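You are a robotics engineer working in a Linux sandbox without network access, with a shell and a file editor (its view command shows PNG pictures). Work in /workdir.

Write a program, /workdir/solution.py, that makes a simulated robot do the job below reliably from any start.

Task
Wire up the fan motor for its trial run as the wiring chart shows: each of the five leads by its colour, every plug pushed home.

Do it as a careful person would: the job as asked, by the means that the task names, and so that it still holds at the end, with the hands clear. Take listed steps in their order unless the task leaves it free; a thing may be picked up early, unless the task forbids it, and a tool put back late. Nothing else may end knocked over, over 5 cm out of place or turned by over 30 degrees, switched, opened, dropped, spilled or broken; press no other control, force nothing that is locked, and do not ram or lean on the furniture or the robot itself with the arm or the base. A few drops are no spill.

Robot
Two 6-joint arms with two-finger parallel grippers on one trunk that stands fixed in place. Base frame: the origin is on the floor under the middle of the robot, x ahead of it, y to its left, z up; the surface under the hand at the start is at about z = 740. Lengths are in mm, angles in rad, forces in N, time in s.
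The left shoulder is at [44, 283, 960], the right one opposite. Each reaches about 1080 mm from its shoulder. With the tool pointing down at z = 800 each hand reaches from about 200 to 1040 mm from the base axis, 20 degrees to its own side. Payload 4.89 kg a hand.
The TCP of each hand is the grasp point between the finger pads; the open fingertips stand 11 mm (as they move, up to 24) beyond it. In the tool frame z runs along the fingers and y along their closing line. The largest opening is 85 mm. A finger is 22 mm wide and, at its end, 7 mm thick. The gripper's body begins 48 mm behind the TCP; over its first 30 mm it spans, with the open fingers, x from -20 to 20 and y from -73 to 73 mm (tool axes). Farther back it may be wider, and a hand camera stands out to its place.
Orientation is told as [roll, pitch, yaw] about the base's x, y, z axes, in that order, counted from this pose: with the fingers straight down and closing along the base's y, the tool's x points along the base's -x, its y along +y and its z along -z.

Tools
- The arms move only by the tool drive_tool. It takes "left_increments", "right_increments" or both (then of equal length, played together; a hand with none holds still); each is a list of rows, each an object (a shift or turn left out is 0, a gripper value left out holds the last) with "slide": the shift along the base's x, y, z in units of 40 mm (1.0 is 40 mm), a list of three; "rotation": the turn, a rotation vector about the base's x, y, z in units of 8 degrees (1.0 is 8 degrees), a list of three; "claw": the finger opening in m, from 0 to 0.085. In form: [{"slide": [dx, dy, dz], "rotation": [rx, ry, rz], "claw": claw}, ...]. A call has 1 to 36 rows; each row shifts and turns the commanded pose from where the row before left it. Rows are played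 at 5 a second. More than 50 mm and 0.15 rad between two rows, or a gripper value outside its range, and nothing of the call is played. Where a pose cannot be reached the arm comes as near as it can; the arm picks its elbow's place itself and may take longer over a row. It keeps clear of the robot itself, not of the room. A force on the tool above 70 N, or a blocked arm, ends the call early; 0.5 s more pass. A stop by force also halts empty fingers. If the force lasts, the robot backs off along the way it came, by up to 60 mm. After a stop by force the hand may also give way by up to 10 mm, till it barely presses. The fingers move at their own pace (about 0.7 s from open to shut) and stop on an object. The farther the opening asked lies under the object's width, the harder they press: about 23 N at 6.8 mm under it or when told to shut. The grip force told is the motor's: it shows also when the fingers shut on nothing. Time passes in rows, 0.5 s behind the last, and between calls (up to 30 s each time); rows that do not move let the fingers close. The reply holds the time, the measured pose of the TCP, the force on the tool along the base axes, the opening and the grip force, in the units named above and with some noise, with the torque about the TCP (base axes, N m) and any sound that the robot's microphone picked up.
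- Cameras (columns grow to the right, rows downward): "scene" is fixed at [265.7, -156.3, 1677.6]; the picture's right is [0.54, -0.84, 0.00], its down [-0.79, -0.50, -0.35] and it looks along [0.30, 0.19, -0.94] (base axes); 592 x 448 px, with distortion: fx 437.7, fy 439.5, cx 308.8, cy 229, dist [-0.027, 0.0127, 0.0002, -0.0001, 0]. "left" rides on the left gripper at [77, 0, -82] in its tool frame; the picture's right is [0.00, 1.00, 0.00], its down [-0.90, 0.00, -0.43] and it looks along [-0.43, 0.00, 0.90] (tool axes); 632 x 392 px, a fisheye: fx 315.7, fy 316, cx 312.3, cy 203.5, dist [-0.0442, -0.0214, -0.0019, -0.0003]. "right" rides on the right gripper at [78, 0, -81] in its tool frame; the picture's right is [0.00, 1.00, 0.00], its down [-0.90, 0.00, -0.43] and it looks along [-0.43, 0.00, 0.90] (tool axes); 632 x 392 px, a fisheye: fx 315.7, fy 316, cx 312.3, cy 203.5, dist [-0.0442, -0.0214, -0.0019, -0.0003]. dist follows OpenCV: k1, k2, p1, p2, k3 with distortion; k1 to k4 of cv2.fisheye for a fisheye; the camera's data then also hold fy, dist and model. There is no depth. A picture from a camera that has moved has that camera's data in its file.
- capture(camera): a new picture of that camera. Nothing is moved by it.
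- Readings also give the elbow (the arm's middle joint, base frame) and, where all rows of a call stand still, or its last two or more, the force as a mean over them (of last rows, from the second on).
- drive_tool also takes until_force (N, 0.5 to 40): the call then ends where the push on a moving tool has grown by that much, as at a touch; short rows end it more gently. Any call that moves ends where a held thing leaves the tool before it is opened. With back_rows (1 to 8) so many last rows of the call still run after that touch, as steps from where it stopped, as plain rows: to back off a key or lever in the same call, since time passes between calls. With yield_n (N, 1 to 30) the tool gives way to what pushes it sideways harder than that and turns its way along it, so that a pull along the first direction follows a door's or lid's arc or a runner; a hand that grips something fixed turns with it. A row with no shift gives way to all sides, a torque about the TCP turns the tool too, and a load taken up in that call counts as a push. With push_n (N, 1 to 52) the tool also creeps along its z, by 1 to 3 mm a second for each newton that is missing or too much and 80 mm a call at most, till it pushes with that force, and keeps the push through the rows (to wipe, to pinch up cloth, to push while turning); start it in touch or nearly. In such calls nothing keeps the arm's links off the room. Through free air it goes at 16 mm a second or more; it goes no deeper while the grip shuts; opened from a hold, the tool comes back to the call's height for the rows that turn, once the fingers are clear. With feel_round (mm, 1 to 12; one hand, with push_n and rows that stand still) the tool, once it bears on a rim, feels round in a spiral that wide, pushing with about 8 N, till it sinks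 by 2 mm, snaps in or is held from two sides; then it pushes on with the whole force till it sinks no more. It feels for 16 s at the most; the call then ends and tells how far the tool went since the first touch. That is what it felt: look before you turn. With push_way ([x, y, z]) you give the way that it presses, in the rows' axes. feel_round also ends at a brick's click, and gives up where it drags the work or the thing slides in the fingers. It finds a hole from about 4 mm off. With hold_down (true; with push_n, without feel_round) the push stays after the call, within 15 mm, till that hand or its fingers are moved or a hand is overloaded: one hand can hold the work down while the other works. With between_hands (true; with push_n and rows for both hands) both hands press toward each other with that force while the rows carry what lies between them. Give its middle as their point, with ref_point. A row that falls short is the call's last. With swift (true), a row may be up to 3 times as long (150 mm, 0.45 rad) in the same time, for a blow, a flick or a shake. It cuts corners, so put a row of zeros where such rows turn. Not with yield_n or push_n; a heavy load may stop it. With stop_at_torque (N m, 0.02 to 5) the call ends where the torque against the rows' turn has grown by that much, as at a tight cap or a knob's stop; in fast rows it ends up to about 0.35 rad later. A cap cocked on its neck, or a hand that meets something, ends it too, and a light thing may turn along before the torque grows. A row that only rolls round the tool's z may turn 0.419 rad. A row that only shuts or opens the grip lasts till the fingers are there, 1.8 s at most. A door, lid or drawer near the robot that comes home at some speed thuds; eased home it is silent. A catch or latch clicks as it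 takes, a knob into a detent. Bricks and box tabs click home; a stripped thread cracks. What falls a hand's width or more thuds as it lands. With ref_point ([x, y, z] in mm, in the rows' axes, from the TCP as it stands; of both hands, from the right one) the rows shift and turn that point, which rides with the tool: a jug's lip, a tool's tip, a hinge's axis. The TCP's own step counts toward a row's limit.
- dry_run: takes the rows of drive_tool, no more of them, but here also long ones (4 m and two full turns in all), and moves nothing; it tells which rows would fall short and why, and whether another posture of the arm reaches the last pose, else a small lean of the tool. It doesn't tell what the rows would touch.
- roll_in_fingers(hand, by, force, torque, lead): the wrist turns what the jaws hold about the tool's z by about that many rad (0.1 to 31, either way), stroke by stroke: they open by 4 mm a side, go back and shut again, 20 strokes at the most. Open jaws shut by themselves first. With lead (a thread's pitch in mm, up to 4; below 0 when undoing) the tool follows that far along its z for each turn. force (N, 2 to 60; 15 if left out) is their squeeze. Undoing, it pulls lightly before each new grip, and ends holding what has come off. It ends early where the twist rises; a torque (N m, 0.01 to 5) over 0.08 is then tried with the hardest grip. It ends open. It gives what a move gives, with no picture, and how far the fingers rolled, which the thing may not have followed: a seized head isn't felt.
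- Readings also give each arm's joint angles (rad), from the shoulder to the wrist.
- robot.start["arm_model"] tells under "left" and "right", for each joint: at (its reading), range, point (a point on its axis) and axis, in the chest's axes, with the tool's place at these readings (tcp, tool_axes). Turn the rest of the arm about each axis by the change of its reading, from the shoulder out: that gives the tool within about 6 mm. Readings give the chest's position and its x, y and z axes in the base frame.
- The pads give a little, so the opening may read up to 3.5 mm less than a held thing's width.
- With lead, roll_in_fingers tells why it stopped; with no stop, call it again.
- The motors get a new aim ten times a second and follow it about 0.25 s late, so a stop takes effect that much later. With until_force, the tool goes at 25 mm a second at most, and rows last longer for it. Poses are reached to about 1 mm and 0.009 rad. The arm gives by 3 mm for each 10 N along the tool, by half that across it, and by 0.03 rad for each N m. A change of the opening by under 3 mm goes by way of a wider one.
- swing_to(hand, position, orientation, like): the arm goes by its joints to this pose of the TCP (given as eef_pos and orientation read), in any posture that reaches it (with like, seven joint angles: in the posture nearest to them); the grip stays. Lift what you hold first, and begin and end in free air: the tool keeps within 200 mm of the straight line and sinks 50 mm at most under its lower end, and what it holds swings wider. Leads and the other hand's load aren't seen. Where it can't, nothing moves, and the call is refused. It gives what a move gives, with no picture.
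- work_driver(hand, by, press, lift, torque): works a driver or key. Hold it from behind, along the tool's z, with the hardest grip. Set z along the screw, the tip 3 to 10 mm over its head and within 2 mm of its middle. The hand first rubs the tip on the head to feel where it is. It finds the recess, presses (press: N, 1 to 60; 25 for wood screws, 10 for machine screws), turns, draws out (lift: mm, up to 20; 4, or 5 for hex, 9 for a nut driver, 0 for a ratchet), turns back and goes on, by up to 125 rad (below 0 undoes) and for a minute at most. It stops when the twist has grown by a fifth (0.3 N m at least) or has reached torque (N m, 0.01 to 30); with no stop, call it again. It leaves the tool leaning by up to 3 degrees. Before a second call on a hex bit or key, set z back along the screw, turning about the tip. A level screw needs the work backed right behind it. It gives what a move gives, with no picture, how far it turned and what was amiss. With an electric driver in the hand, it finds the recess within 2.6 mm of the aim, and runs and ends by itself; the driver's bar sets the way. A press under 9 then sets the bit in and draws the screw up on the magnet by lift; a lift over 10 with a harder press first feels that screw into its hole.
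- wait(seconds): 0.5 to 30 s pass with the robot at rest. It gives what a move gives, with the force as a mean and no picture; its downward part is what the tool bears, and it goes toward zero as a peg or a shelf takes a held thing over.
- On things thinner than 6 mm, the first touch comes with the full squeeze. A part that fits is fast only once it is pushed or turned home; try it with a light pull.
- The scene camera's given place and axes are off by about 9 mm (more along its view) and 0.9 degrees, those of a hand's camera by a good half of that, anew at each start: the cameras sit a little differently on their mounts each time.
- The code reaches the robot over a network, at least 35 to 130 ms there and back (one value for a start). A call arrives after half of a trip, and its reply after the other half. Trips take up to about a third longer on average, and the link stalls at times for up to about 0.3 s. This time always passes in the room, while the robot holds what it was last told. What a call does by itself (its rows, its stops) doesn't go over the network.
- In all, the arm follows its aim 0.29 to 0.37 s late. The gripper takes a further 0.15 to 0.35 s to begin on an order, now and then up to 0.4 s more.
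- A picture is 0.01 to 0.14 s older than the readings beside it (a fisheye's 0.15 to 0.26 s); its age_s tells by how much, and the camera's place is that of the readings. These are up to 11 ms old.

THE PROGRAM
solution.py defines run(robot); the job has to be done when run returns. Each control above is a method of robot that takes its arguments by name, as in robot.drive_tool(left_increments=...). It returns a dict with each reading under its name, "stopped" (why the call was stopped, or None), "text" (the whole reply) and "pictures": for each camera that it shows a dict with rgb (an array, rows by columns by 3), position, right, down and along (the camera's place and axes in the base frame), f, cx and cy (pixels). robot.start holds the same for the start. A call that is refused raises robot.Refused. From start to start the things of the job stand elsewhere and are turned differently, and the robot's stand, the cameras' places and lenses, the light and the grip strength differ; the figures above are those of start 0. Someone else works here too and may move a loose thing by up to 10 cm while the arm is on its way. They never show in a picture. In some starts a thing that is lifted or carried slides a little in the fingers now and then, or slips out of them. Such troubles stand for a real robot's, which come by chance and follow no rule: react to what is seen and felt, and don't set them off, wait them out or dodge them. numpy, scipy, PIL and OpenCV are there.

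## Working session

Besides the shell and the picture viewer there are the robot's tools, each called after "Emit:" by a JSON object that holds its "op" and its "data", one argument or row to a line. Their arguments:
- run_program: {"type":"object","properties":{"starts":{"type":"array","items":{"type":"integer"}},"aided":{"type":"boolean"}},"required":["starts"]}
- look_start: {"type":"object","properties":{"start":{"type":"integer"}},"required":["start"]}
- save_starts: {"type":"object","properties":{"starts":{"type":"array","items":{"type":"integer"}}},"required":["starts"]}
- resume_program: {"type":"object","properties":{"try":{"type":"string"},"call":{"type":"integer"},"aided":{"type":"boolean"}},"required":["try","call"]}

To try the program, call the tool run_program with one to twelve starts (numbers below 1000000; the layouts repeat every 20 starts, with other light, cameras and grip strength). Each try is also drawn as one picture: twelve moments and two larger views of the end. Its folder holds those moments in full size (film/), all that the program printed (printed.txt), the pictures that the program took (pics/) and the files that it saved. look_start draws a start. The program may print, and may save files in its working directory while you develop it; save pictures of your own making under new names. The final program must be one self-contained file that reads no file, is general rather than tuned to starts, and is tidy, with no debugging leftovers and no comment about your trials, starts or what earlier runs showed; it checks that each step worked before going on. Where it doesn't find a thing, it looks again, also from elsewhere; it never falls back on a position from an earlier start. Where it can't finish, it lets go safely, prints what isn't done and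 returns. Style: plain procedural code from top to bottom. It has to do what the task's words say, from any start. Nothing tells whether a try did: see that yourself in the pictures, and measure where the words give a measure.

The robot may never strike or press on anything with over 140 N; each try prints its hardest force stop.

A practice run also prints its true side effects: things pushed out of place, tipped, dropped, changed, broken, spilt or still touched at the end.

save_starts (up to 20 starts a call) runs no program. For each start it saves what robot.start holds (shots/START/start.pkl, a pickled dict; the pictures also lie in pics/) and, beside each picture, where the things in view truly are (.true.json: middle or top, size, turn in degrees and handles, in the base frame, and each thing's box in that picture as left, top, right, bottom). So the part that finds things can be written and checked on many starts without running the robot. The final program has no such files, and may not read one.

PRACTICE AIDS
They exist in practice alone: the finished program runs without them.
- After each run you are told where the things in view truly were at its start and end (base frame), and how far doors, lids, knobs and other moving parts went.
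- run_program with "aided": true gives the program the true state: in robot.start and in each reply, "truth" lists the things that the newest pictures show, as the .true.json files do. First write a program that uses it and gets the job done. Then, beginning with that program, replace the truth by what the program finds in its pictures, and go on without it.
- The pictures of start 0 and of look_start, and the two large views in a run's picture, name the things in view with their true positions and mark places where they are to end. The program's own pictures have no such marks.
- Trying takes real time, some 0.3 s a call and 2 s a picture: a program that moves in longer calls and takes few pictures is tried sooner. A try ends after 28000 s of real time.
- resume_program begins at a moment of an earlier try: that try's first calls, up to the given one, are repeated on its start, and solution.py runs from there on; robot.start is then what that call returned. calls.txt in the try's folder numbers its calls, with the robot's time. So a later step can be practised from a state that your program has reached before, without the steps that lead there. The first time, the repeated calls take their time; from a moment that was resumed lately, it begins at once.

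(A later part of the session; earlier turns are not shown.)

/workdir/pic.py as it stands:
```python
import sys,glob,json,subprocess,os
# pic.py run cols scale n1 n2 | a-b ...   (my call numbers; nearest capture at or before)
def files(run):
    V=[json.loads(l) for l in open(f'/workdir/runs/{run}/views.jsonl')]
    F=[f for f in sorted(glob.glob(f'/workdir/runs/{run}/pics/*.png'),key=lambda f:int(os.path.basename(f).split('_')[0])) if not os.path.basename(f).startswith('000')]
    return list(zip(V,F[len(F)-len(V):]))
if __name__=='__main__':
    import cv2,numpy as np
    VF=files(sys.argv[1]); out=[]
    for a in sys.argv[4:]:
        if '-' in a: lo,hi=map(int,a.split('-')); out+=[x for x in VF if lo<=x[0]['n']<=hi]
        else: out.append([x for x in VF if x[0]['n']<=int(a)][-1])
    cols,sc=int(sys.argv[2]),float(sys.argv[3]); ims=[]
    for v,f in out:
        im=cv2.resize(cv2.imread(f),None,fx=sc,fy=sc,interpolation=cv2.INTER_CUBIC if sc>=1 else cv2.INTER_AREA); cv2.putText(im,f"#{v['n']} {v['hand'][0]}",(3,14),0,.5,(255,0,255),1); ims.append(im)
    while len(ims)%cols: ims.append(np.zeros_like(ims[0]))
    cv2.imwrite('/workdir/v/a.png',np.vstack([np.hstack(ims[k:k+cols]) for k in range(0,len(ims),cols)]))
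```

Emit:
{"op": "run_program", "data": {
  "starts": [0,1,2,3,4,5],
  "aided": true
}}

```text
start 0: the program ran to its end; ended at 883 s after 538 calls; force stops 12, the hardest at 88 N; side effects: none; picture: runs/007_start0/film.png
truly, at the start (base frame, mm): red lead middle [524.0, 96.0, 744.0]; red plug middle [632.0, 139.0, 746.0], turned -84.0 degrees; red plug middle [625.0, 84.0, 746.0], turned -76.0 degrees; yellow lead middle [512.0, -82.0, 743.0]; yellow plug middle [623.0, -82.0, 746.0], turned -105.0 degrees; yellow plug middle [609.0, -136.0, 746.0], turned -105.0 degrees; black lead middle [502.0, 244.0, 743.0]; black plug middle [603.0, 288.0, 746.0], turned -81.0 degrees; black plug middle [612.0, 233.0, 746.0], turned -81.0 degrees; blue lead middle [481.0, -227.0, 743.0]; blue plug middle [585.0, -189.0, 746.0], turned -84.0 degrees; blue plug middle [590.0, -244.0, 746.0], turned -84.0 degrees; white lead middle [564.0, 15.0, 744.0]; white plug middle [667.0, 50.0, 746.0], turned -86.0 degrees; white plug middle [675.0, -6.0, 746.0], turned -86.0 degrees; wound stator middle [550.0, -445.0, 811.0], turned -90.0 degrees
truly, at the end (base frame, mm): red lead middle [606.0, 211.0, 759.0]; red plug middle [709.0, 270.0, 782.0], turned -90.0 degrees; red plug middle [709.0, 146.0, 782.0], turned -90.0 degrees; yellow lead middle [614.0, 120.0, 759.0]; yellow plug middle [709.0, 218.0, 782.0], turned -90.0 degrees; yellow plug middle [709.0, 22.0, 782.0], turned -90.0 degrees; black lead middle [551.0, 31.0, 753.0]; black plug middle [371.0, 8.0, 746.0], turned 100.0 degrees; black plug middle [682.0, 138.0, 751.0], turned -90.0 degrees; blue lead middle [607.0, -144.0, 759.0]; blue plug middle [709.0, -82.0, 782.0],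 turned -90.0 degrees; blue plug middle [709.0, -206.0, 782.0], turned -90.0 degrees; white lead middle [623.0, -181.0, 761.0]; white plug middle [709.0, -258.0, 782.0], turned -90.0 degrees; white plug middle [709.0, -134.0, 782.0], turned -90.0 degrees; wound stator middle [550.0, -445.0, 811.0], turned -90.0 degrees
Trouble: the black plug did not find supply NEUT.
Trouble: the black plug is not in supply NEUT.
Trouble: the left hand met something.
Trouble: the left hand met something.
Trouble: the left hand did not get to its place.
Trouble: the left hand did not get to its place.
Trouble: the left hand did not get to its place.
Trouble: the left hand did not get to its place.
Not done: the black lead is not home in supply NEUT.
Not done: the black lead is not home in motor NEUT.
sim 882.7 real 1370 calls 538

start 1: the program ran to its end; ended at 579 s after 364 calls; force stops 0; side effects: none; picture: runs/007_start1/film.png
truly, at the start (base frame, mm): red lead middle [561.0, 168.0, 743.0]; red plug middle [670.0, 187.0, 746.0], turned -95.0 degrees; red plug middle [665.0, 131.0, 746.0], turned -95.0 degrees; yellow lead middle [603.0, -91.0, 747.0]; yellow plug middle [701.0, -41.0, 746.0], turned -74.0 degrees; yellow plug middle [716.0, -95.0, 746.0], turned -74.0 degrees; black lead middle [600.0, 292.0, 743.0]; black plug middle [705.0, 329.0, 746.0], turned -85.0 degrees; black plug middle [710.0, 274.0, 746.0], turned -85.0 degrees; blue lead middle [535.0, -112.0, 743.0]; blue plug middle [642.0, -142.0, 746.0], turned -120.0 degrees; blue plug middle [614.0, -190.0, 746.0], turned -120.0 degrees; white lead middle [604.0, -21.0, 743.0]; white plug middle [683.0, 57.0, 746.0], turned -60.0 degrees; white plug middle [711.0, 8.0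, 746.0], turned -60.0 degrees; short fan blade middle [670.0, 481.0, 748.0], turned 0.0 degrees
truly, at the end (base frame, mm): red lead middle [656.0, 259.0, 759.0]; red plug middle [759.0, 320.0, 782.0], turned -90.0 degrees; red plug middle [759.0, 196.0, 782.0], turned -90.0 degrees; yellow lead middle [661.0, 173.0, 768.0]; yellow plug middle [759.0, 268.0, 782.0], turned -90.0 degrees; yellow plug middle [759.0, 72.0, 782.0], turned -90.0 degrees; black lead middle [666.0, 69.0, 766.0]; black plug middle [759.0, 20.0, 782.0], turned -90.0 degrees; black plug middle [759.0, 144.0, 782.0], turned -90.0 degrees; blue lead middle [656.0, -93.0, 760.0]; blue plug middle [759.0, -32.0, 782.0], turned -90.0 degrees; blue plug middle [759.0, -156.0, 782.0], turned -90.0 degrees; white lead middle [659.0, -152.0, 761.0]; white plug middle [759.0, -208.0, 782.0], turned -90.0 degrees; white plug middle [759.0, -84.0, 782.0], turned -90.0 degrees; wound stator middle [600.0, -395.0, 811.0], turned -90.0 degrees
Trouble: the right hand did not get to its place.
Trouble: something is in the way beside the white plug.
All five leads are plugged home as the chart shows.
sim 579.4 real 887 calls 364

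start 2: the program ran to its end; ended at 636 s after 378 calls; force stops 0; side effects: none; picture: runs/007_start2/film.png
truly, at the start (base frame, mm): red lead middle [557.0, 156.0, 743.0]; red plug middle [668.0, 157.0, 746.0], turned -105.0 degrees; red plug middle [654.0, 102.0, 746.0], turned -105.0 degrees; yellow lead middle [541.0, -116.0, 743.0]; yellow plug middle [638.0, -61.0, 746.0], turned -76.0 degrees; yellow plug middle [652.0, -116.0, 746.0], turned -76.0 degrees; black lead middle [563.0, 275.0, 743.0]; black plug middle [668.0, 312.0, 746.0], turned -86.0 degrees; black plug middle [672.0, 256.0, 746.0], turned -86.0 degrees; blue lead middle [471.0, -272.0, 743.0]; blue plug middle [562.0, -208.0, 746.0], turned -70.0 degrees; blue plug middle [581.0, -261.0, 746.0], turned -70.0 degrees; white lead middle [537.0, 18.0, 743.0]; white plug middle [647.0, 33.0, 746.0], turned -97.0 degrees; white plug middle [640.0, -23.0, 746.0], turned -97.0 degrees; wiring chart middle [893.0, 154.0, 873.0], turned -88.0 degrees
truly, at the end (base frame, mm): red lead middle [607.0, 212.0, 759.0]; red plug middle [709.0, 270.0, 782.0], turned -90.0 degrees; red plug middle [709.0, 146.0, 782.0], turned -90.0 degrees; yellow lead middle [613.0, 123.0, 763.0]; yellow plug middle [709.0, 218.0, 782.0], turned -90.0 degrees; yellow plug middle [709.0, 22.0, 782.0], turned -90.0 degrees; black lead middle [606.0, 34.0, 760.0]; black plug middle [709.0, 94.0, 782.0], turned -90.0 degrees; black plug middle [709.0, -30.0, 782.0], turned -90.0 degrees; blue lead middle [616.0, -140.0, 761.0]; blue plug middle [709.0, -206.0, 782.0], turned -90.0 degrees; blue plug middle [709.0, -82.0, 782.0], turned -90.0 degrees; white lead middle [607.0, -195.0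, 763.0]; white plug middle [709.0, -258.0, 782.0], turned -90.0 degrees; white plug middle [709.0, -134.0, 782.0], turned -90.0 degrees; wound stator middle [550.0, -445.0, 811.0], turned -90.0 degrees
All five leads are plugged home as the chart shows.
sim 635.5 real 955 calls 378

start 3: the program ran to its end; ended at 674 s after 404 calls; force stops 0; side effects: none; picture: runs/007_start3/film.png
truly, at the start (base frame, mm): red lead middle [531.0, 143.0, 745.0]; red plug middle [638.0, 172.0, 747.0], turned -87.0 degrees; red plug middle [638.0, 116.0, 746.0], turned -90.0 degrees; yellow lead middle [526.0, -99.0, 743.0]; yellow plug middle [631.0, -64.0, 746.0], turned -86.0 degrees; yellow plug middle [635.0, -120.0, 746.0], turned -86.0 degrees; black lead middle [530.0, 194.0, 743.0]; black plug middle [600.0, 279.0, 746.0], turned -55.0 degrees; black plug middle [633.0, 234.0, 746.0], turned -54.0 degrees; blue lead middle [555.0, -311.0, 743.0]; blue plug middle [657.0, -267.0, 746.0], turned -81.0 degrees; blue plug middle [666.0, -322.0, 746.0], turned -81.0 degrees; white lead middle [537.0, 1.0, 743.0]; white plug middle [636.0, 52.0, 746.0], turned -77.0 degrees; white plug middle [648.0, -3.0, 746.0], turned -77.0 degrees; wound stator middle [550.0, -445.0, 811.0], turned -90.0 degrees
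truly, at the end (base frame, mm): red lead middle [607.0, 212.0, 759.0]; red plug middle [709.0, 270.0, 782.0], turned -90.0 degrees; red plug middle [709.0, 146.0, 782.0], turned -90.0 degrees; yellow lead middle [613.0, 123.0, 763.0]; yellow plug middle [709.0, 218.0, 782.0], turned -90.0 degrees; yellow plug middle [709.0, 22.0, 782.0], turned -90.0 degrees; black lead middle [606.0, 34.0, 760.0]; black plug middle [709.0, 94.0, 782.0], turned -90.0 degrees; black plug middle [709.0, -30.0, 782.0], turned -90.0 degrees; blue lead middle [622.0, -136.0, 761.0]; blue plug middle [709.0, -206.0, 782.0], turned -90.0 degrees; blue plug middle [709.0, -82.0, 782.0], turned -90.0 degrees; white lead middle [606.0, -196.0, 761.0]; white plug middle [709.0, -134.0, 782.0], turned -90.0 degrees; white plug middle [709.0, -258.0, 782.0], turned -90.0 degrees; wound stator middle [550.0, -445.0, 811.0], turned -90.0 degrees
All five leads are plugged home as the chart shows.
sim 674.0 real 1005 calls 404

start 4: the program ran to its end; ended at 698 s after 423 calls; force stops 0; side effects: none; picture: runs/007_start4/film.png
truly, at the start (base frame, mm): red lead middle [498.0, 104.0, 743.0]; red plug middle [603.0, 138.0, 746.0], turned -87.0 degrees; red plug middle [606.0, 82.0, 746.0], turned -87.0 degrees; yellow lead middle [511.0, -179.0, 743.0]; yellow plug middle [600.0, -113.0, 746.0], turned -68.0 degrees; yellow plug middle [621.0, -165.0, 746.0], turned -68.0 degrees; black lead middle [501.0, 256.0, 743.0]; black plug middle [611.0, 274.0, 746.0], turned -96.0 degrees; black plug middle [605.0, 218.0, 746.0], turned -96.0 degrees; blue lead middle [536.0, -273.0, 743.0]; blue plug middle [637.0, -227.0, 746.0], turned -80.0 degrees; blue plug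 middle [647.0, -283.0, 746.0], turned -80.0 degrees; white lead middle [497.0, -27.0, 743.0]; white plug middle [588.0, 35.0, 746.0], turned -70.0 degrees; white plug middle [607.0, -18.0, 746.0], turned -70.0 degrees; wound stator middle [550.0, -445.0, 811.0], turned -90.0 degrees
truly, at the end (base frame, mm): red lead middle [607.0, 212.0, 758.0]; red plug middle [709.0, 270.0, 782.0], turned -90.0 degrees; red plug middle [709.0, 146.0, 782.0], turned -90.0 degrees; yellow lead middle [614.0, 115.0, 763.0]; yellow plug middle [709.0, 22.0, 782.0], turned -90.0 degrees; yellow plug middle [709.0, 218.0, 782.0], turned -90.0 degrees; black lead middle [606.0, 34.0, 760.0]; black plug middle [709.0, 94.0, 782.0], turned -90.0 degrees; black plug middle [709.0, -30.0, 782.0], turned -90.0 degrees; blue lead middle [620.0, -137.0, 761.0]; blue plug middle [709.0, -206.0, 782.0], turned -90.0 degrees; blue plug middle [709.0, -82.0, 782.0], turned -90.0 degrees; white lead middle [606.0, -197.0, 760.0]; white plug middle [709.0, -134.0, 782.0], turned -90.0 degrees; white plug middle [709.0, -258.0, 782.0], turned -90.0 degrees; wound stator middle [550.0, -445.0, 811.0], turned -90.0 degrees
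Trouble: the red plug has shifted in the fingers.
All five leads are plugged home as the chart shows.
sim 698.2 real 1124 calls 423

start 5: the program ran to its end; ended at 636 s after 384 calls; force stops 0; side effects: none; picture: runs/007_start5/film.png
truly, at the start (base frame, mm): red lead middle [535.0, 114.0, 743.0]; red plug middle [645.0, 128.0, 746.0], turned -98.0 degrees; red plug middle [637.0, 72.0, 746.0], turned -98.0 degrees; yellow lead middle [520.0, -132.0, 743.0]; yellow plug middle [611.0, -68.0, 746.0], turned -70.0 degrees; yellow plug middle [631.0, -120.0, 746.0], turned -70.0 degrees; black lead middle [526.0, 211.0, 743.0]; black plug middle [623.0, 265.0, 746.0], turned -75.0 degrees; black plug middle [637.0, 211.0, 746.0], turned -75.0 degrees; blue lead middle [478.0, -186.0, 744.0]; blue plug middle [588.0, -197.0, 747.0], turned -109.0 degrees; blue plug middle [569.0, -249.0, 746.0], turned -111.0 degrees; white lead middle [533.0, 4.0, 743.0]; white plug middle [639.0, 37.0, 746.0], turned -87.0 degrees; white plug middle [642.0, -19.0, 746.0], turned -87.0 degrees; wound stator middle [550.0, -445.0, 811.0], turned -90.0 degrees
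truly, at the end (base frame, mm): red lead middle [607.0, 212.0, 759.0]; red plug middle [709.0, 270.0, 782.0], turned -90.0 degrees; red plug middle [709.0, 146.0, 782.0], turned -90.0 degrees; yellow lead middle [613.0, 124.0, 763.0]; yellow plug middle [709.0, 218.0, 782.0], turned -90.0 degrees; yellow plug middle [709.0, 22.0, 782.0], turned -90.0 degrees; black lead middle [606.0, 33.0, 760.0]; black plug middle [709.0, 94.0, 782.0], turned -90.0 degrees; black plug middle [709.0, -30.0, 782.0], turned -90.0 degrees; blue lead middle [618.0, -139.0, 761.0]; blue plug middle [709.0, -206.0, 782.0], turned -90.0 degrees; blue plug middle [709.0, -82.0, 782.0], turned -90.0 degrees; white lead middle [606.0, -197.0, 760.0]; white plug middle [709.0, -134.0, 782.0], turned -90.0 degrees; white plug middle [709.0, -258.0, 782.0], turned -90.0 degrees; wound stator middle [550.0, -445.0, 811.0], turned -90.0 degrees
All five leads are plugged home as the chart shows.
sim 635.7 real 990 calls 384
```

```bash
cd /workdir
sed -n '/> wire black/,$p' runs/007_start0/log.txt | cut -c1-230 | grep -vE 'find_plugs|l2 p.*F=\[-?0\.[0-9], -?[01]\.[0-9], -?[01]\.[0-9]\] w=[0-9.]* *$' | head -100
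```

```text
> wire black #185 t=318.9
    > look_down left -115.46 254.57 290 #185 t=318.9
      . #186 r16 p=[-270.  -425.6  308.1] yaw=-0.01 F=[-0.5, -0.6, -0.2] w=85.4   
      . #187 l8 p=[-56.6 254.3 193. ] yaw=0.00 F=[-0.3, -0.2, 0.2] w=85.3   
  = choose_plug <black [-118.8  281.2] 7d s0.91 r30/30>
  > take left <black [-118.8  281.2] 7d s0.91 r30/30> 0.11 #189 t=327.1
    . #190 l4 p=[-108.2  282.   115. ] yaw=0.12 F=[-0.1, -0.2, 0.8] w=24.6   
    . #193 l4 p=[-120.5  280.7   42.3] yaw=0.12 F=[-0.1, 0.0, 0.2] w=24.6   
    . #195 l6 p=[-119.4  280.9   25. ] yaw=0.12 F=[-0.4, -0.9, 0.5] w=24.6 {'until_force': 7}  
    . #196 l3 p=[-118.7  281.    25.3] yaw=0.12 F=[0.5, 0.7, 0.8] w=12.7   
  > hang_and_lay [-415 -52.00] [-62 88.00] 0.00 #196 t=337.9
    . #197 l18 p=[-118.5  281.2  451.2] yaw=0.12 F=[-0.8, -0.3, 0.0] w=12.7   
    . #198 l14 p=[-344.7  -24.4  450.2] yaw=0.38 F=[-0.5, 0.0, -0.4] w=12.7   
    . #199 l5 p=[-344.6  -24.3  450.2] yaw=0.38 F=[0.4, 0.0, -1.4] w=12.7   
    . #200 l25 p=[-62.   88.5 105.2] yaw=-0.00 F=[0.4, 0.4, 0.1] w=12.7   
  > insert 3 #200 t=353.4
    . #201 l4 p=[-44.9  89.   61.4] yaw=-0.00 F=[-0.2, 1.2, 0.2] w=12.7   
    T held [  4.1   0.  -19.7] -90.0 108
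    = find_shoulder -2.50
    . #205 l10 p=[-31.6  87.   59.6] yaw=0.00 F=[-0.7, 0.2, -0.5] w=12.7 {'until_force': 13} stopped in row 9 (left hand): the force on the tool changed by as much as was asked; the commanded pose now li 
    . #206 l3 p=[-26.6  87.9  53.2] yaw=-0.00 F=[-7.4, -0.2, 1.7] w=12.7 {'push_n': 14, 'feel_round': 8}  ['the left tool went since the first touch: [4.6, 1.0, -6.7]']
    !! MISHAP the black plug did not find supply NEUT #206
> let_go #206 t=377.0
  . #207 l6 p=[-54.7  88.4 114. ] yaw=-0.00 F=[-0.5, 0.4, -0.8] w=12.7   
  > put_down [601.2 287.3 765.6   0.    0.    0.1] #207 t=378.9
    . #208 l10 p=[-118.   281.5   45.1] yaw=0.12 F=[-0.2, -0.7, 0.7] w=12.7   
    . #209 l6 p=[-118.2  281.    31.6] yaw=0.12 F=[0.3, 0.0, 1.9] w=12.7 {'until_force': 7} stopped in row 6 (left hand): the force on the tool changed by as much as was asked; the commanded pose now li 
    . #210 l3 p=[-118.4  281.1   31.7] yaw=0.12 F=[-0.2, 0.2, -0.8] w=23.9   
  . #211 l3 p=[-118.3  281.1   31.7] yaw=0.12 F=[0.5, -0.3, -0.2] w=23.9   
  . #212 l6 p=[-118.4  281.1  114.6] yaw=0.12 F=[0.5, 0.0, -0.7] w=23.9   
> scan #212 t=388.4
  > look_down left -125 140 345 #212 t=388.4
    . #213 l6 p=[-65.8 139.6 248.8] yaw=-0.00 F=[0.4, 0.0, -0.4] w=85.0   
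  > look_down left -125 -125 345 #215 t=391.3
    . #216 l7 p=[ -67.5 -123.6  247.4] yaw=0.00 F=[-1.2, -0.1, 0.0] w=85.0   
= choose_step [yellow False]
> wire yellow #218 t=395.4
    > look_down right -300.00 -245.00 290 #218 t=395.4
      . #219 l15 p=[-268.   413.1  310.7] yaw=0.00 F=[1.0, -0.2, -0.7] w=85.0   
      . #220 r6 p=[-242.2 -244.6  194.1] yaw=-0.00 F=[0.4, 0.3, 0.7] w=85.4   
  = choose_plug <yellow [-271.9 -255.9] 27d s0.98 r30/30>
  > take left <yellow [-271.9 -255.9] 27d s0.98 r30/30> 0.48 #222 t=402.8
    . #223 r7 p=[-269.5 -427.1  308.9] yaw=0.00 F=[0.0, 0.4, 0.7] w=85.4   
    . #224 l17 p=[-265.5 -252.   117. ] yaw=0.48 F=[-0.3, 0.0, -0.3] w=24.5   
    . #227 l4 p=[-272.3 -256.4   41.7] yaw=0.48 F=[-0.4, 0.3, -0.3] w=24.5   
    . #228 l6 p=[-272.5 -256.2   25.2] yaw=0.48 F=[0.5, 1.1, 0.2] w=24.5 {'until_force': 7}  
    . #229 l3 p=[-272.5 -256.2   25.2] yaw=0.48 F=[0.1, -0.5, -1.3] w=13.2   
  > hang_and_lay [-415 72.00] [-62 212.00] 0.00 #229 t=416.6
    . #230 l18 p=[-282.1 -240.4  450.7] yaw=0.48 F=[-0.4, -0.2, -0.7] w=13.2   
    . #231 l13 p=[-344.7   99.2  449.7] yaw=0.38 F=[0.1, 0.0, -0.2] w=13.2   
    . #232 l5 p=[-344.8   99.3  449.7] yaw=0.38 F=[0.6, -0.5, -0.8] w=13.2   
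    . #233 l25 p=[-61.9 211.4 104.8] yaw=-0.01 F=[-0.3, -0.9, -0.7] w=13.2   
  > insert 1 #233 t=431.9
    . #234 l4 p=[-44.3 212.5  61. ] yaw=-0.01 F=[-0.4, -0.5, -0.6] w=13.2   
    T held [  4.1  -0.6 -18.3] -90.0 87
    = find_shoulder -1.00
    . #238 l9 p=[-23.1 211.4  61.3] yaw=0.01 F=[-2.6, 1.2, 2.2] w=13.2 {'until_force': 13}  
    > press_home left [703.9 218.4 801.    0.    0.    0. ] #238 t=438.3
      . #239 l5 p=[-15.1 211.4  60.7] yaw=0.00 F=[-11.7, 0.7, 2.9] w=12.9   ['heard: snap']
      . #240 l2 p=[-14.7 211.3  60.3] yaw=0.01 F=[-21.2, 2.2, 4.1] w=12.9   
      . #241 l3 p=[-15.1 211.5  59.9] yaw=0.01 F=[-0.8, 0.3, -1.2] w=12.9   
      . #242 l3 p=[-15.1 211.4  59.9] yaw=0.01 F=[0.1, 0.7, -0.5] w=24.0   
    > check_plug left yellow 1 #242 t=444.6
      . #243 l4 p=[-19.8 211.9 126.2] yaw=0.01 F=[-0.7, 0.0, -0.7] w=24.0   
      = find_shoulder -0.50
    > look_down left -345.28 99.65 290 #245 t=447.1
      . #246 l8 p=[-286.6  100.4  194.2] yaw=-0.00 F=[0.2, -0.4, -0.1] w=84.8   
  = choose_plug <yellow [-337.7   95. ] -147d s0.97 r30/30>
  > take left <yellow [-337.7   95. ] -147d s0.97 r30/30> -2.57 #248 t=450.6
    . #249 l20 p=[-345.1   88.5  114.8] yaw=-2.57 F=[0.0, 0.7, -0.2] w=24.1   
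    . #252 l4 p=[-336.7   96.2   41.8] yaw=-2.58 F=[-0.6, 0.5, 0.1] w=24.1   
    . #253 l6 p=[-336.6   96.5   25.7] yaw=-2.58 F=[-1.3, 1.0, 0.1] w=24.1 {'until_force': 7}  
    . #254 l3 p=[-336.6   96.4   25.7] yaw=-2.58 F=[0.4, 0.7, 0.9] w=12.8   
  > swing_round 1 [660.1  22.3 845.3   0.    0.    0. ] #254 t=462.7
    . #255 l23 p=[-60.5  16.3 105. ] yaw=0.01 F=[-0.3, 1.3, 0.0] w=13.0   
  > insert 4 #255 t=468.1
    . #256 l4 p=[-44.8  15.1  60.5] yaw=-0.01 F=[-0.3, -0.4, -1.0] w=13.0   
    T held [  6.   -0.5 -19.4] -90.0 89
    = find_shoulder 0.25
    . #260 l9 p=[-25.1  15.9  61.5] yaw=0.00 F=[-2.5, -1.3, -0.4] w=12.8 {'until_force': 13}  
    > press_home left [702.8  22.4 801.5   0.    0.    0. ] #260 t=474.6
      . #261 l6 p=[-17.3  15.6  61.7] yaw=0.00 F=[-17.5, 0.2, 3.1] w=12.8   ['heard: snap']
      . #262 l3 p=[-17.5  15.7  61.4] yaw=0.00 F=[-2.4, -4.1, -0.1] w=12.8   
      . #263 l3 p=[-17.5  15.7  61.4] yaw=-0.00 F=[0.3, 0.9, 0.1] w=24.0   
    > check_plug left yellow 4 #263 t=480.1
      . #264 l4 p=[-19.5  16.6 125.7] yaw=0.01 F=[0.5, 0.0, 0.6] w=24.0   
      = find_shoulder -0.25
> scan #266 t=482.6
  > look_down left -125 140 345 #266 t=482.6
    . #267 l6 p=[-66.6 140.  248.8] yaw=0.00 F=[-0.2, -0.3, -0.4] w=84.9   
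  > look_down left -125 -125 345 #269 t=485.7
    . #270 l7 p=[ -66.1 -124.4  248.2] yaw=0.00 F=[0.4, -0.4, -0.5] w=84.9   
= choose_step [black False]
> wire black #272 t=490.0
    > look_down left -176.83 173.44 290 #272 t=490.0
      . #273 l8 p=[-118.2  172.7  194.5] yaw=-0.00 F=[-0.2, 0.1, 0.0] w=84.9   
  = choose_plug <black [-238.9   62.9] -82d s0.93 r30/30>
  > take left <black [-238.9   62.9] -82d s0.93 r30/30> -1.44 #275 t=494.4
    . #276 l12 p=[-237.4   53.7  116.1] yaw=-1.43 F=[-0.3, 0.8, 0.1] w=24.5   
    . #279 l4 p=[-238.5   64.8   42.4] yaw=-1.44 F=[0.2, -0.5, 0.7] w=24.5   
```

```bash
cd /workdir && sed -n '/> wire black #272/,$p' runs/007_start0/log.txt | cut -c1-250 | grep -E 'MISHAP|T held|shoulder|stopped|> (take|wire|insert|swing|hang|move_plug|put_down)|heard' | head -60; python3 pic.py 007_start0 3 1.0 204 275 278 286-300
```

```text
> wire black #272 t=490.0
  > take left <black [-238.9   62.9] -82d s0.93 r30/30> -1.44 #275 t=494.4
  > hang_and_lay [-415 -52.00] [-62 88.00] 0.00 #281 t=504.8
  > insert 3 #285 t=520.4
    T held [  5.8  -0.1 -22.4] -90.0 111
    = find_shoulder -2.75
    . #289 l10 p=[-31.6  87.3  59.5] yaw=-0.00 F=[-1.3, 0.8, 0.1] w=12.6 {'until_force': 13} stopped in row 9 (left hand): the force on the tool changed by as much as was asked; the commanded pose now li 
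      = find_shoulder None
      = find_shoulder None
      = find_shoulder None
      !! MISHAP the black plug is not in supply NEUT #303
> wire red #311 t=566.0
  > take left <red [-299.9  245.4] -85d s0.99 r30/30> -1.48 #314 t=570.7
  > hang_and_lay [-415 124.00] [-62 264.00] 0.00 #321 t=582.3
  > insert 0 #325 t=598.0
    T held [  6.4  -0.1 -18.7] -90.0 90
    = find_shoulder 0.50
      . #330 l5 p=[-17.5 263.4  60.4] yaw=0.00 F=[-16.1, 2.7, 5.3] w=13.9   ['heard: snap']
      = find_shoulder -0.25
  > take left <red [-332.2  156. ] -146d s0.96 r30/30> -2.55 #339 t=615.2
  > swing_round 0 [660.  146.3 845.3   0.    0.    0. ] #346 t=628.6
  > insert 2 #347 t=634.0
    T held [  6.1   0.  -17.2] -90.0 92
    = find_shoulder -0.25
      . #356 l5 p=[-16.2 139.8  59.1] yaw=-0.00 F=[-14.7, 1.1, 2.0] w=12.9   ['heard: snap']
      = find_shoulder -0.50
> wire black #362 t=652.9
  > take left <black [-38.8 123.3] 86d s0.76 r0/0> 1.50 #368 t=659.1
    . #373 l2 p=[-34.  129.6  64.1] yaw=1.57 F=[-4.7, 0.2, 5.8] w=29.1  stopped in row 2 (left hand): the force on the tool passed its limit at 72 N (the readings are from after the  ['stops so far: 1, the hardest at 72 N']
    . #375 l2 p=[-35.1 128.9  62.8] yaw=1.58 F=[6.4, -0.2, 31.8] w=20.8  stopped in row 2 (left hand): the force on the tool passed its limit at 75 N (the readings are from after the  ['stops so far: 2, the hardest at 75 N']
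    !! MISHAP the left hand met something #375
> wire black #377 t=674.4
  > take left <black [-39.5 122.9] 88d s0.72 r0/0> 1.53 #383 t=681.5
    . #388 l2 p=[-37.7 129.6  62.2] yaw=1.58 F=[-9.1, 1.3, 23.0] w=22.4  stopped in row 2 (left hand): the force on the tool passed its limit at 71 N (the readings are from after the  ['stops so far: 3, the hardest at 75 N']
    !! MISHAP the left hand met something #388
> wire black #390 t=694.0
  > take left <black [-39.3 122.9] 86d s0.76 r0/0> 1.50 #396 t=701.2
    . #400 l4 p=[-39.3 118.7  58.9] yaw=1.57 F=[-1.3, -0.3, 1.4] w=24.3  stopped in row 4 (left hand): the force on the tool passed its limit at 70 N (the readings are from after the  ['stops so far: 4, the hardest at 75 N']
    . #403 l2 p=[-38.2 118.   55.7] yaw=1.58 F=[-9.8, 1.2, 6.1] w=25.3  stopped in row 2 (left hand): the force on the tool passed its limit at 88 N (the readings are from after the  ['stops so far: 5, the hardest at 88 N']
    !! MISHAP the left hand did not get to its place #404
> wire black #406 t=716.0
  > take left <black [-39.1 122.9] 87d s0.77 r0/0> 1.51 #412 t=723.5
    . #417 l2 p=[-34.2 130.9  64.6] yaw=1.57 F=[-5.0, -0.4, 7.2] w=27.6  stopped in row 2 (left hand): the force on the tool passed its limit at 71 N (the readings are from after the  ['stops so far: 6, the hardest at 88 N']
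    . #419 l2 p=[-31.9 130.9  65. ] yaw=1.58 F=[1.8, 0.0, 7.1] w=19.9  stopped in row 2 (left hand): the force on the tool passed its limit at 77 N (the readings are from after the  ['stops so far: 7, the hardest at 88 N']
    !! MISHAP the left hand did not get to its place #420
> wire black #422 t=741.1
  > take left <black [-39.2 122.5] 90d s0.74 r0/0> 1.57 #428 t=748.5
    . #433 l2 p=[-34.1 131.1  64.9] yaw=1.60 F=[-3.8, 0.7, 7.0] w=25.6  stopped in row 2 (left hand): the force on the tool passed its limit at 72 N (the readings are from after the  ['stops so far: 8, the hardest at 88 N']
    . #435 l2 p=[-32.6 130.9  64.7] yaw=1.59 F=[1.2, 1.0, 8.0] w=18.5  stopped in row 2 (left hand): the force on the tool passed its limit at 78 N (the readings are from after the  ['stops so far: 9, the hardest at 88 N']
    . #436 l2 p=[-31.9 131.   65.4] yaw=1.60 F=[0.1, -0.2, 5.5] w=21.7  stopped in row 2 (left hand): the held thing left the tool; the commanded pose is now the measured one ['stops so far: 9, the hardest at 88 N']
    !! MISHAP the left hand did not get to its place #436
> wire black #438 t=764.3
  > take left <black [-39.4 122.3] 89d s0.72 r0/0> 1.54 #444 t=771.7
    . #448 l3 p=[-36.7 130.8  66.1] yaw=1.57 F=[-2.1, 0.2, 4.2] w=32.8  stopped in row 3 (left hand): the force on the tool passed its limit at 70 N (the readings are from after the  ['stops so far: 10, the hardest at 88 N']
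    . #450 l2 p=[-34.5 130.7  64.6] yaw=1.57 F=[-3.8, -0.5, 7.3] w=24.2  stopped in row 2 (left hand): the force on the tool passed its limit at 71 N (the readings are from after the  ['stops so far: 11, the hardest at 88 N']
    . #452 l2 p=[-32.5 130.6  64.9] yaw=1.58 F=[-0.7, -0.2, 6.0] w=21.9  stopped in row 2 (left hand): the force on the tool passed its limit at 78 N (the readings are from after the  ['stops so far: 12, the hardest at 88 N']
    !! MISHAP the left hand did not get to its place #452
  = find_shoulder 0.00
  = find_shoulder -0.50
  = find_shoulder -3.25
```

View /workdir/v/a.png

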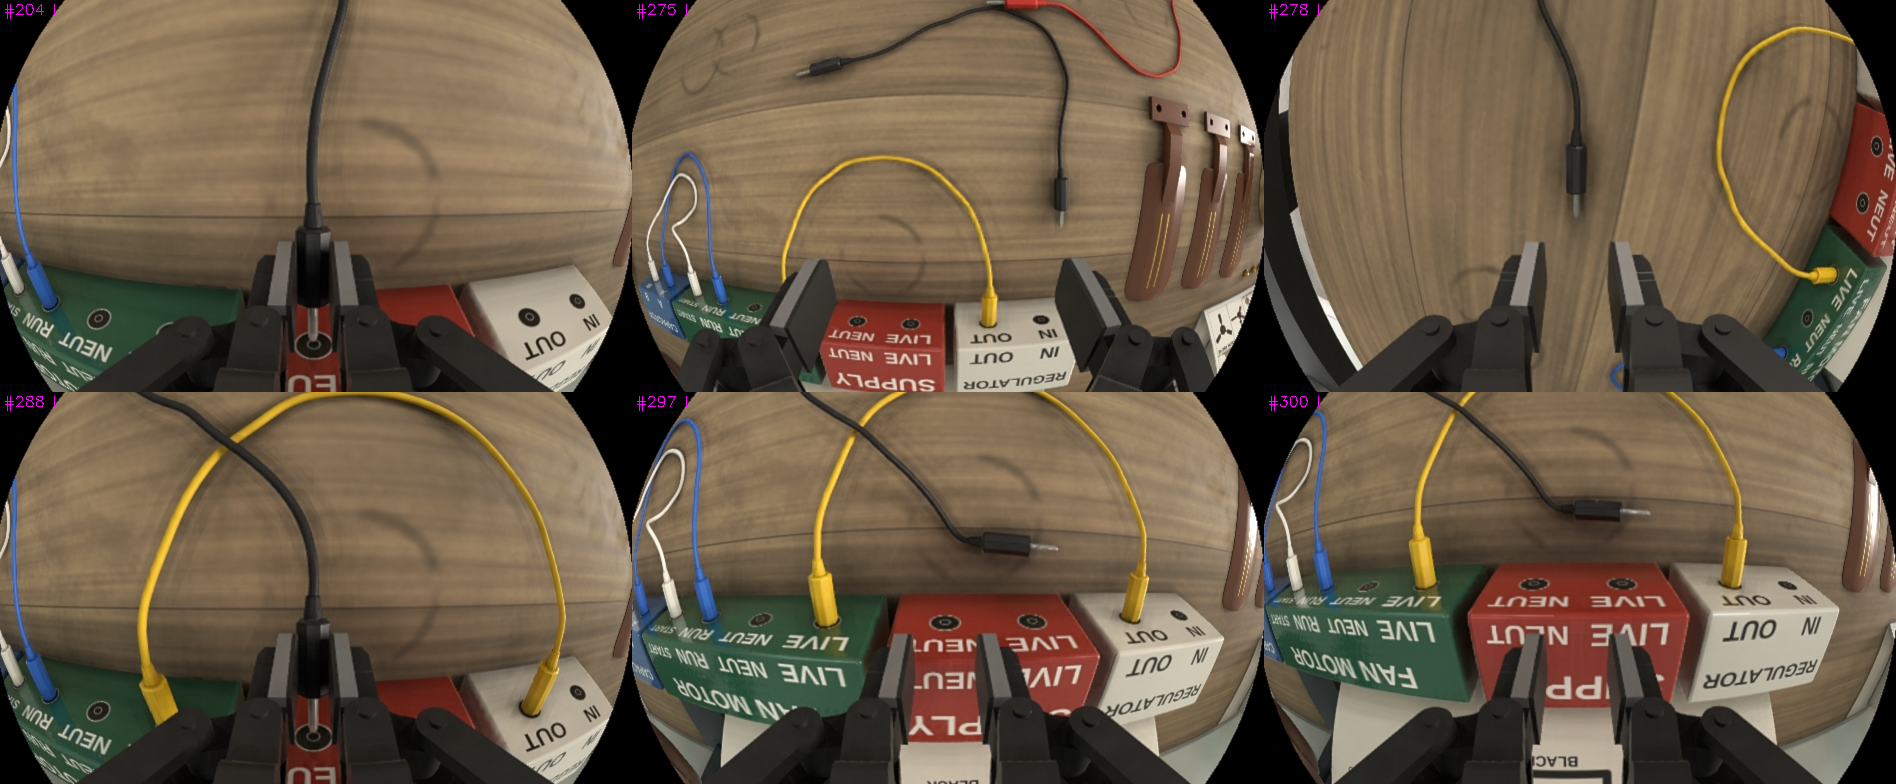

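```bash
cd /workdir && ls && wc -l src/* dev/* && cat src/a_head.py src/b_move.py
```

```text
__pycache__
ba.py
build.py
cam.py
dev
devlib.py
ev.py
mont.py
pic.py
pics
runs
shots
sock.py
solution.py
src
start0
t1.py
t2.py
t3.py
t4.py
t5.py
v
   74 src/a_head.py
  139 src/b_move.py
  284 src/c_see.py
  453 src/d_job.py
   59 dev/hooks.py
 1009 total
"""Wire up the fan motor: plug the five leads into the sockets that the wiring chart gives them.

Each lead is taken by one plug and lifted clear of the others. Its far end is laid on the empty
part of the bench and the held plug is pushed home; then the far plug is fetched and pushed home.
Lengths are in mm, angles in rad, forces in N. A pose is [x, y, z, roll, pitch, yaw] of a TCP.
"""
import itertools
from types import SimpleNamespace

import cv2
import numpy as np
from scipy import ndimage
from scipy.optimize import least_squares
from scipy.spatial.transform import Rotation

# The sockets from left to right, and the chart's leads between them.
SOCKETS = ["regulator IN", "regulator OUT", "supply LIVE", "supply NEUT", "motor LIVE",
           "motor NEUT", "motor RUN", "motor START", "capacitor A", "capacitor B"]
WIRING = {"red": (0, 2), "yellow": (1, 4), "black": (3, 5), "blue": (6, 8), "white": (7, 9)}

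# Sizes of the terminal boxes and the leads.
SOCKET_Y = 264.0 - np.cumsum([0, 52, 72, 52, 72, 52, 52, 52, 72, 52])
SOCKET_Z = 42.0
BENCH_Z = 740.0
PLUG_RADIUS, PLUG_BODY, PIN = 6.5, 30.0, 18.0
TETHER = 375.0          # how far a held plug may get from the socket that holds its other end
HANG_HEIGHT = 450.0     # a lead held by one plug at this height hangs clear of the bench,
HANG_BACK = 75.0        # with its other plug this far behind the hand

# The hands.
SIDE = {"left": 1, "right": -1}
FINGERTIP = 24.0        # below the TCP, with the fingers nearly shut
OPEN, AJAR = 85.0, 24.0
GRIP_DEPTH = 17.0       # from the front of a plug's body back to the TCP
HOVER = 115.0           # the TCP's height over the bench for a close look
WRIST_TURN = 2.97
UP = np.array([0.0, 0.0, 1.0])


class Mishap(Exception):
    """A step did not work; the hand lets go and the job goes on from a new look."""


def heading(angle):
    return np.array([np.cos(angle), np.sin(angle), 0.0])


def wrap(angle):
    return (angle + np.pi) % (2 * np.pi) - np.pi


def ramp(value, low, high):
    return np.clip((value - low) / (high - low), 0.0, 1.0)


def on_bench(job, x, y, z):
    """The base-frame point x behind the boxes' fronts, y left of their middle, z over the bench."""
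    return job.origin + x * heading(job.yaw) + y * heading(job.yaw + np.pi / 2) + z * UP


def from_bench(job, point):
    """The reverse of on_bench."""
    axes = np.array([heading(job.yaw), heading(job.yaw + np.pi / 2), UP])
    return (point - job.origin) @ axes.T


def bench_pose(job, x, y, z, roll=0.0, pitch=0.0, yaw=0.0):
    return np.r_[on_bench(job, x, y, z), roll, pitch, job.yaw + yaw]


def socket_place(job, socket):
    return on_bench(job, 0.0, SOCKET_Y[socket], SOCKET_Z)


# ---------------------------------------------------------------- moving

def shifted(pose, shift):
    return pose + np.r_[shift, 0.0, 0.0, 0.0]


def turn_of(pose):
    return Rotation.from_euler("xyz", pose[3:])


def pose_of(job, hand):
    """The hand's measured pose, with the yaw counted the way its wrist is wound."""
    pose = np.r_[job.reading[hand + "_eef_pos"], job.reading[hand + "_orientation"]]
    joints = job.reading[hand + "_joint angles"]
    wound = SIDE[hand] * (joints[6] - joints[0])
    pose[5] = wound + wrap(pose[5] - wound)
    return pose


def force_on(job, hand):
    return np.array(job.reading[hand + "_contact_force"])


def holds_plug(job, hand):
    return (job.reading[hand + "_finger_force"] > 5
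            and abs(job.reading[hand + "_grip_width"] - 2 * PLUG_RADIUS) < 2.5)


def arm_base(hand):
    return np.array([60.0, 420.0 * SIDE[hand]])


def reach_at(z):
    """How far from its base an arm gets at this height, with the fingers pointing down."""
    return np.hypot(np.sqrt(800.0 ** 2 - (z - 718.0) ** 2) + 100.0, 133.0)


def reaches(hand, place):
    return 250 < np.linalg.norm(place[:2] - arm_base(hand)) < reach_at(place[2] + HOVER)


def drawn_in(hand, pose):
    """The pose, drawn toward the arm's base as far as it lies out of reach."""
    out = pose[:2] - arm_base(hand)
    scale = min(1.0, reach_at(pose[2]) / np.linalg.norm(out))
    return np.r_[arm_base(hand) + scale * out, pose[2:]]


def wrist_allows(hand, place, yaw):
    out = place[:2] - arm_base(hand)
    arm = np.arctan2(out[1], out[0]) + SIDE[hand] * np.arcsin(min(1, 133 / np.linalg.norm(out)))
    return abs(yaw - arm) < WRIST_TURN


def path_through(poses, step):
    """The poses, with enough others between them that each step fits into one row."""
    path = [poses[0]]
    for goal in poses[1:]:
        change = goal - path[-1]
        count = max(np.linalg.norm(change[:3]) / step, np.linalg.norm(change[3:]) / 0.14, 1)
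        path += list(np.linspace(path[-1], goal, int(np.ceil(count)) + 1)[1:])
    return path


def rows_along(path):
    return [{"slide": ((end - start)[:3] / 40).tolist(),
             "rotation": ((turn_of(end) * turn_of(start).inv()).as_rotvec(degrees=True) / 8).tolist()}
            for start, end in zip(path, path[1:])]


def still(count):
    return [{"slide": [0.0, 0.0, 0.0]} for _ in range(count)]


def drive(job, hand, rows, **options):
    """Plays the rows; gives the reason if they were stopped."""
    for first in range(0, len(rows), 36):
        try:
            job.reading = job.robot.drive_tool(**{hand + "_increments": rows[first:first + 36]},
                                               **options)
        except job.robot.Refused as refusal:
            raise Mishap(f"the {hand} arm refused a move: {refusal}")
        job.snapped |= "heard: snap" in job.reading["text"]
        if job.reading["stopped"]:
            return job.reading["stopped"]
    return None


def move(job, hand, *poses, step=45.0, opening=None, within=6.0):
    """Takes the TCP through the poses, and corrects until it is that near to the last one."""
    path = path_through([pose_of(job, hand), *poses], step)
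    for _ in range(5):
        rows = rows_along(path) + still(1)
        if opening is not None:
            rows[0]["claw"] = opening / 1000
        stopped = drive(job, hand, rows)
        now = pose_of(job, hand)
        if job.held and job.held.hand == hand and not holds_plug(job, hand):
            job.held = None
            raise Mishap("the plug slipped out of the fingers")
        if stopped and np.linalg.norm(force_on(job, hand)) > 12:
            raise Mishap(f"the {hand} hand met something")
        misses = np.linalg.norm((np.array(path) - now) * [1, 1, 1, 80, 80, 80], axis=1)
        if misses[-1] < within:
            return
        rest = path[min(misses.argmin() + 1, len(path) - 1):] if stopped else path[-1:]
        path = path_through([now, *rest], step)
    if misses[-1] > max(4.0, within):
        raise Mishap(f"the {hand} hand did not get to its place")


def shift(job, hand, by, step=4.0, **options):
    """Shifts the TCP's aim without correcting it; gives the reason if it was stopped."""
    now = pose_of(job, hand)
    return drive(job, hand, rows_along(path_through([now, shifted(now, by)], step)) + still(1),
                 **options)


def set_fingers(job, hand, opening):
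    drive(job, hand, [{"claw": opening / 1000}] + still(2))


def travel(job, hand, pose, **options):
    """Takes an empty hand to a pose over the things on the bench, the other one out of its way."""
    if job.at_work not in (None, hand):
        park(job, job.at_work)
    job.at_work = hand
    now = pose_of(job, hand)
    rise = job.origin[2] + HOVER - now[2]
    move(job, hand, *([shifted(now, rise * UP)] if rise > 8 else []), pose, **options)


def park(job, hand):
    now = pose_of(job, hand)
    above = drawn_in(hand, shifted(now, max(0.0, BENCH_Z + 230 - now[2]) * UP))
    move(job, hand, above, np.array([450.0, 420.0 * SIDE[hand], 1050.0, 0, 0, 0]), within=15)
    job.at_work = None
```

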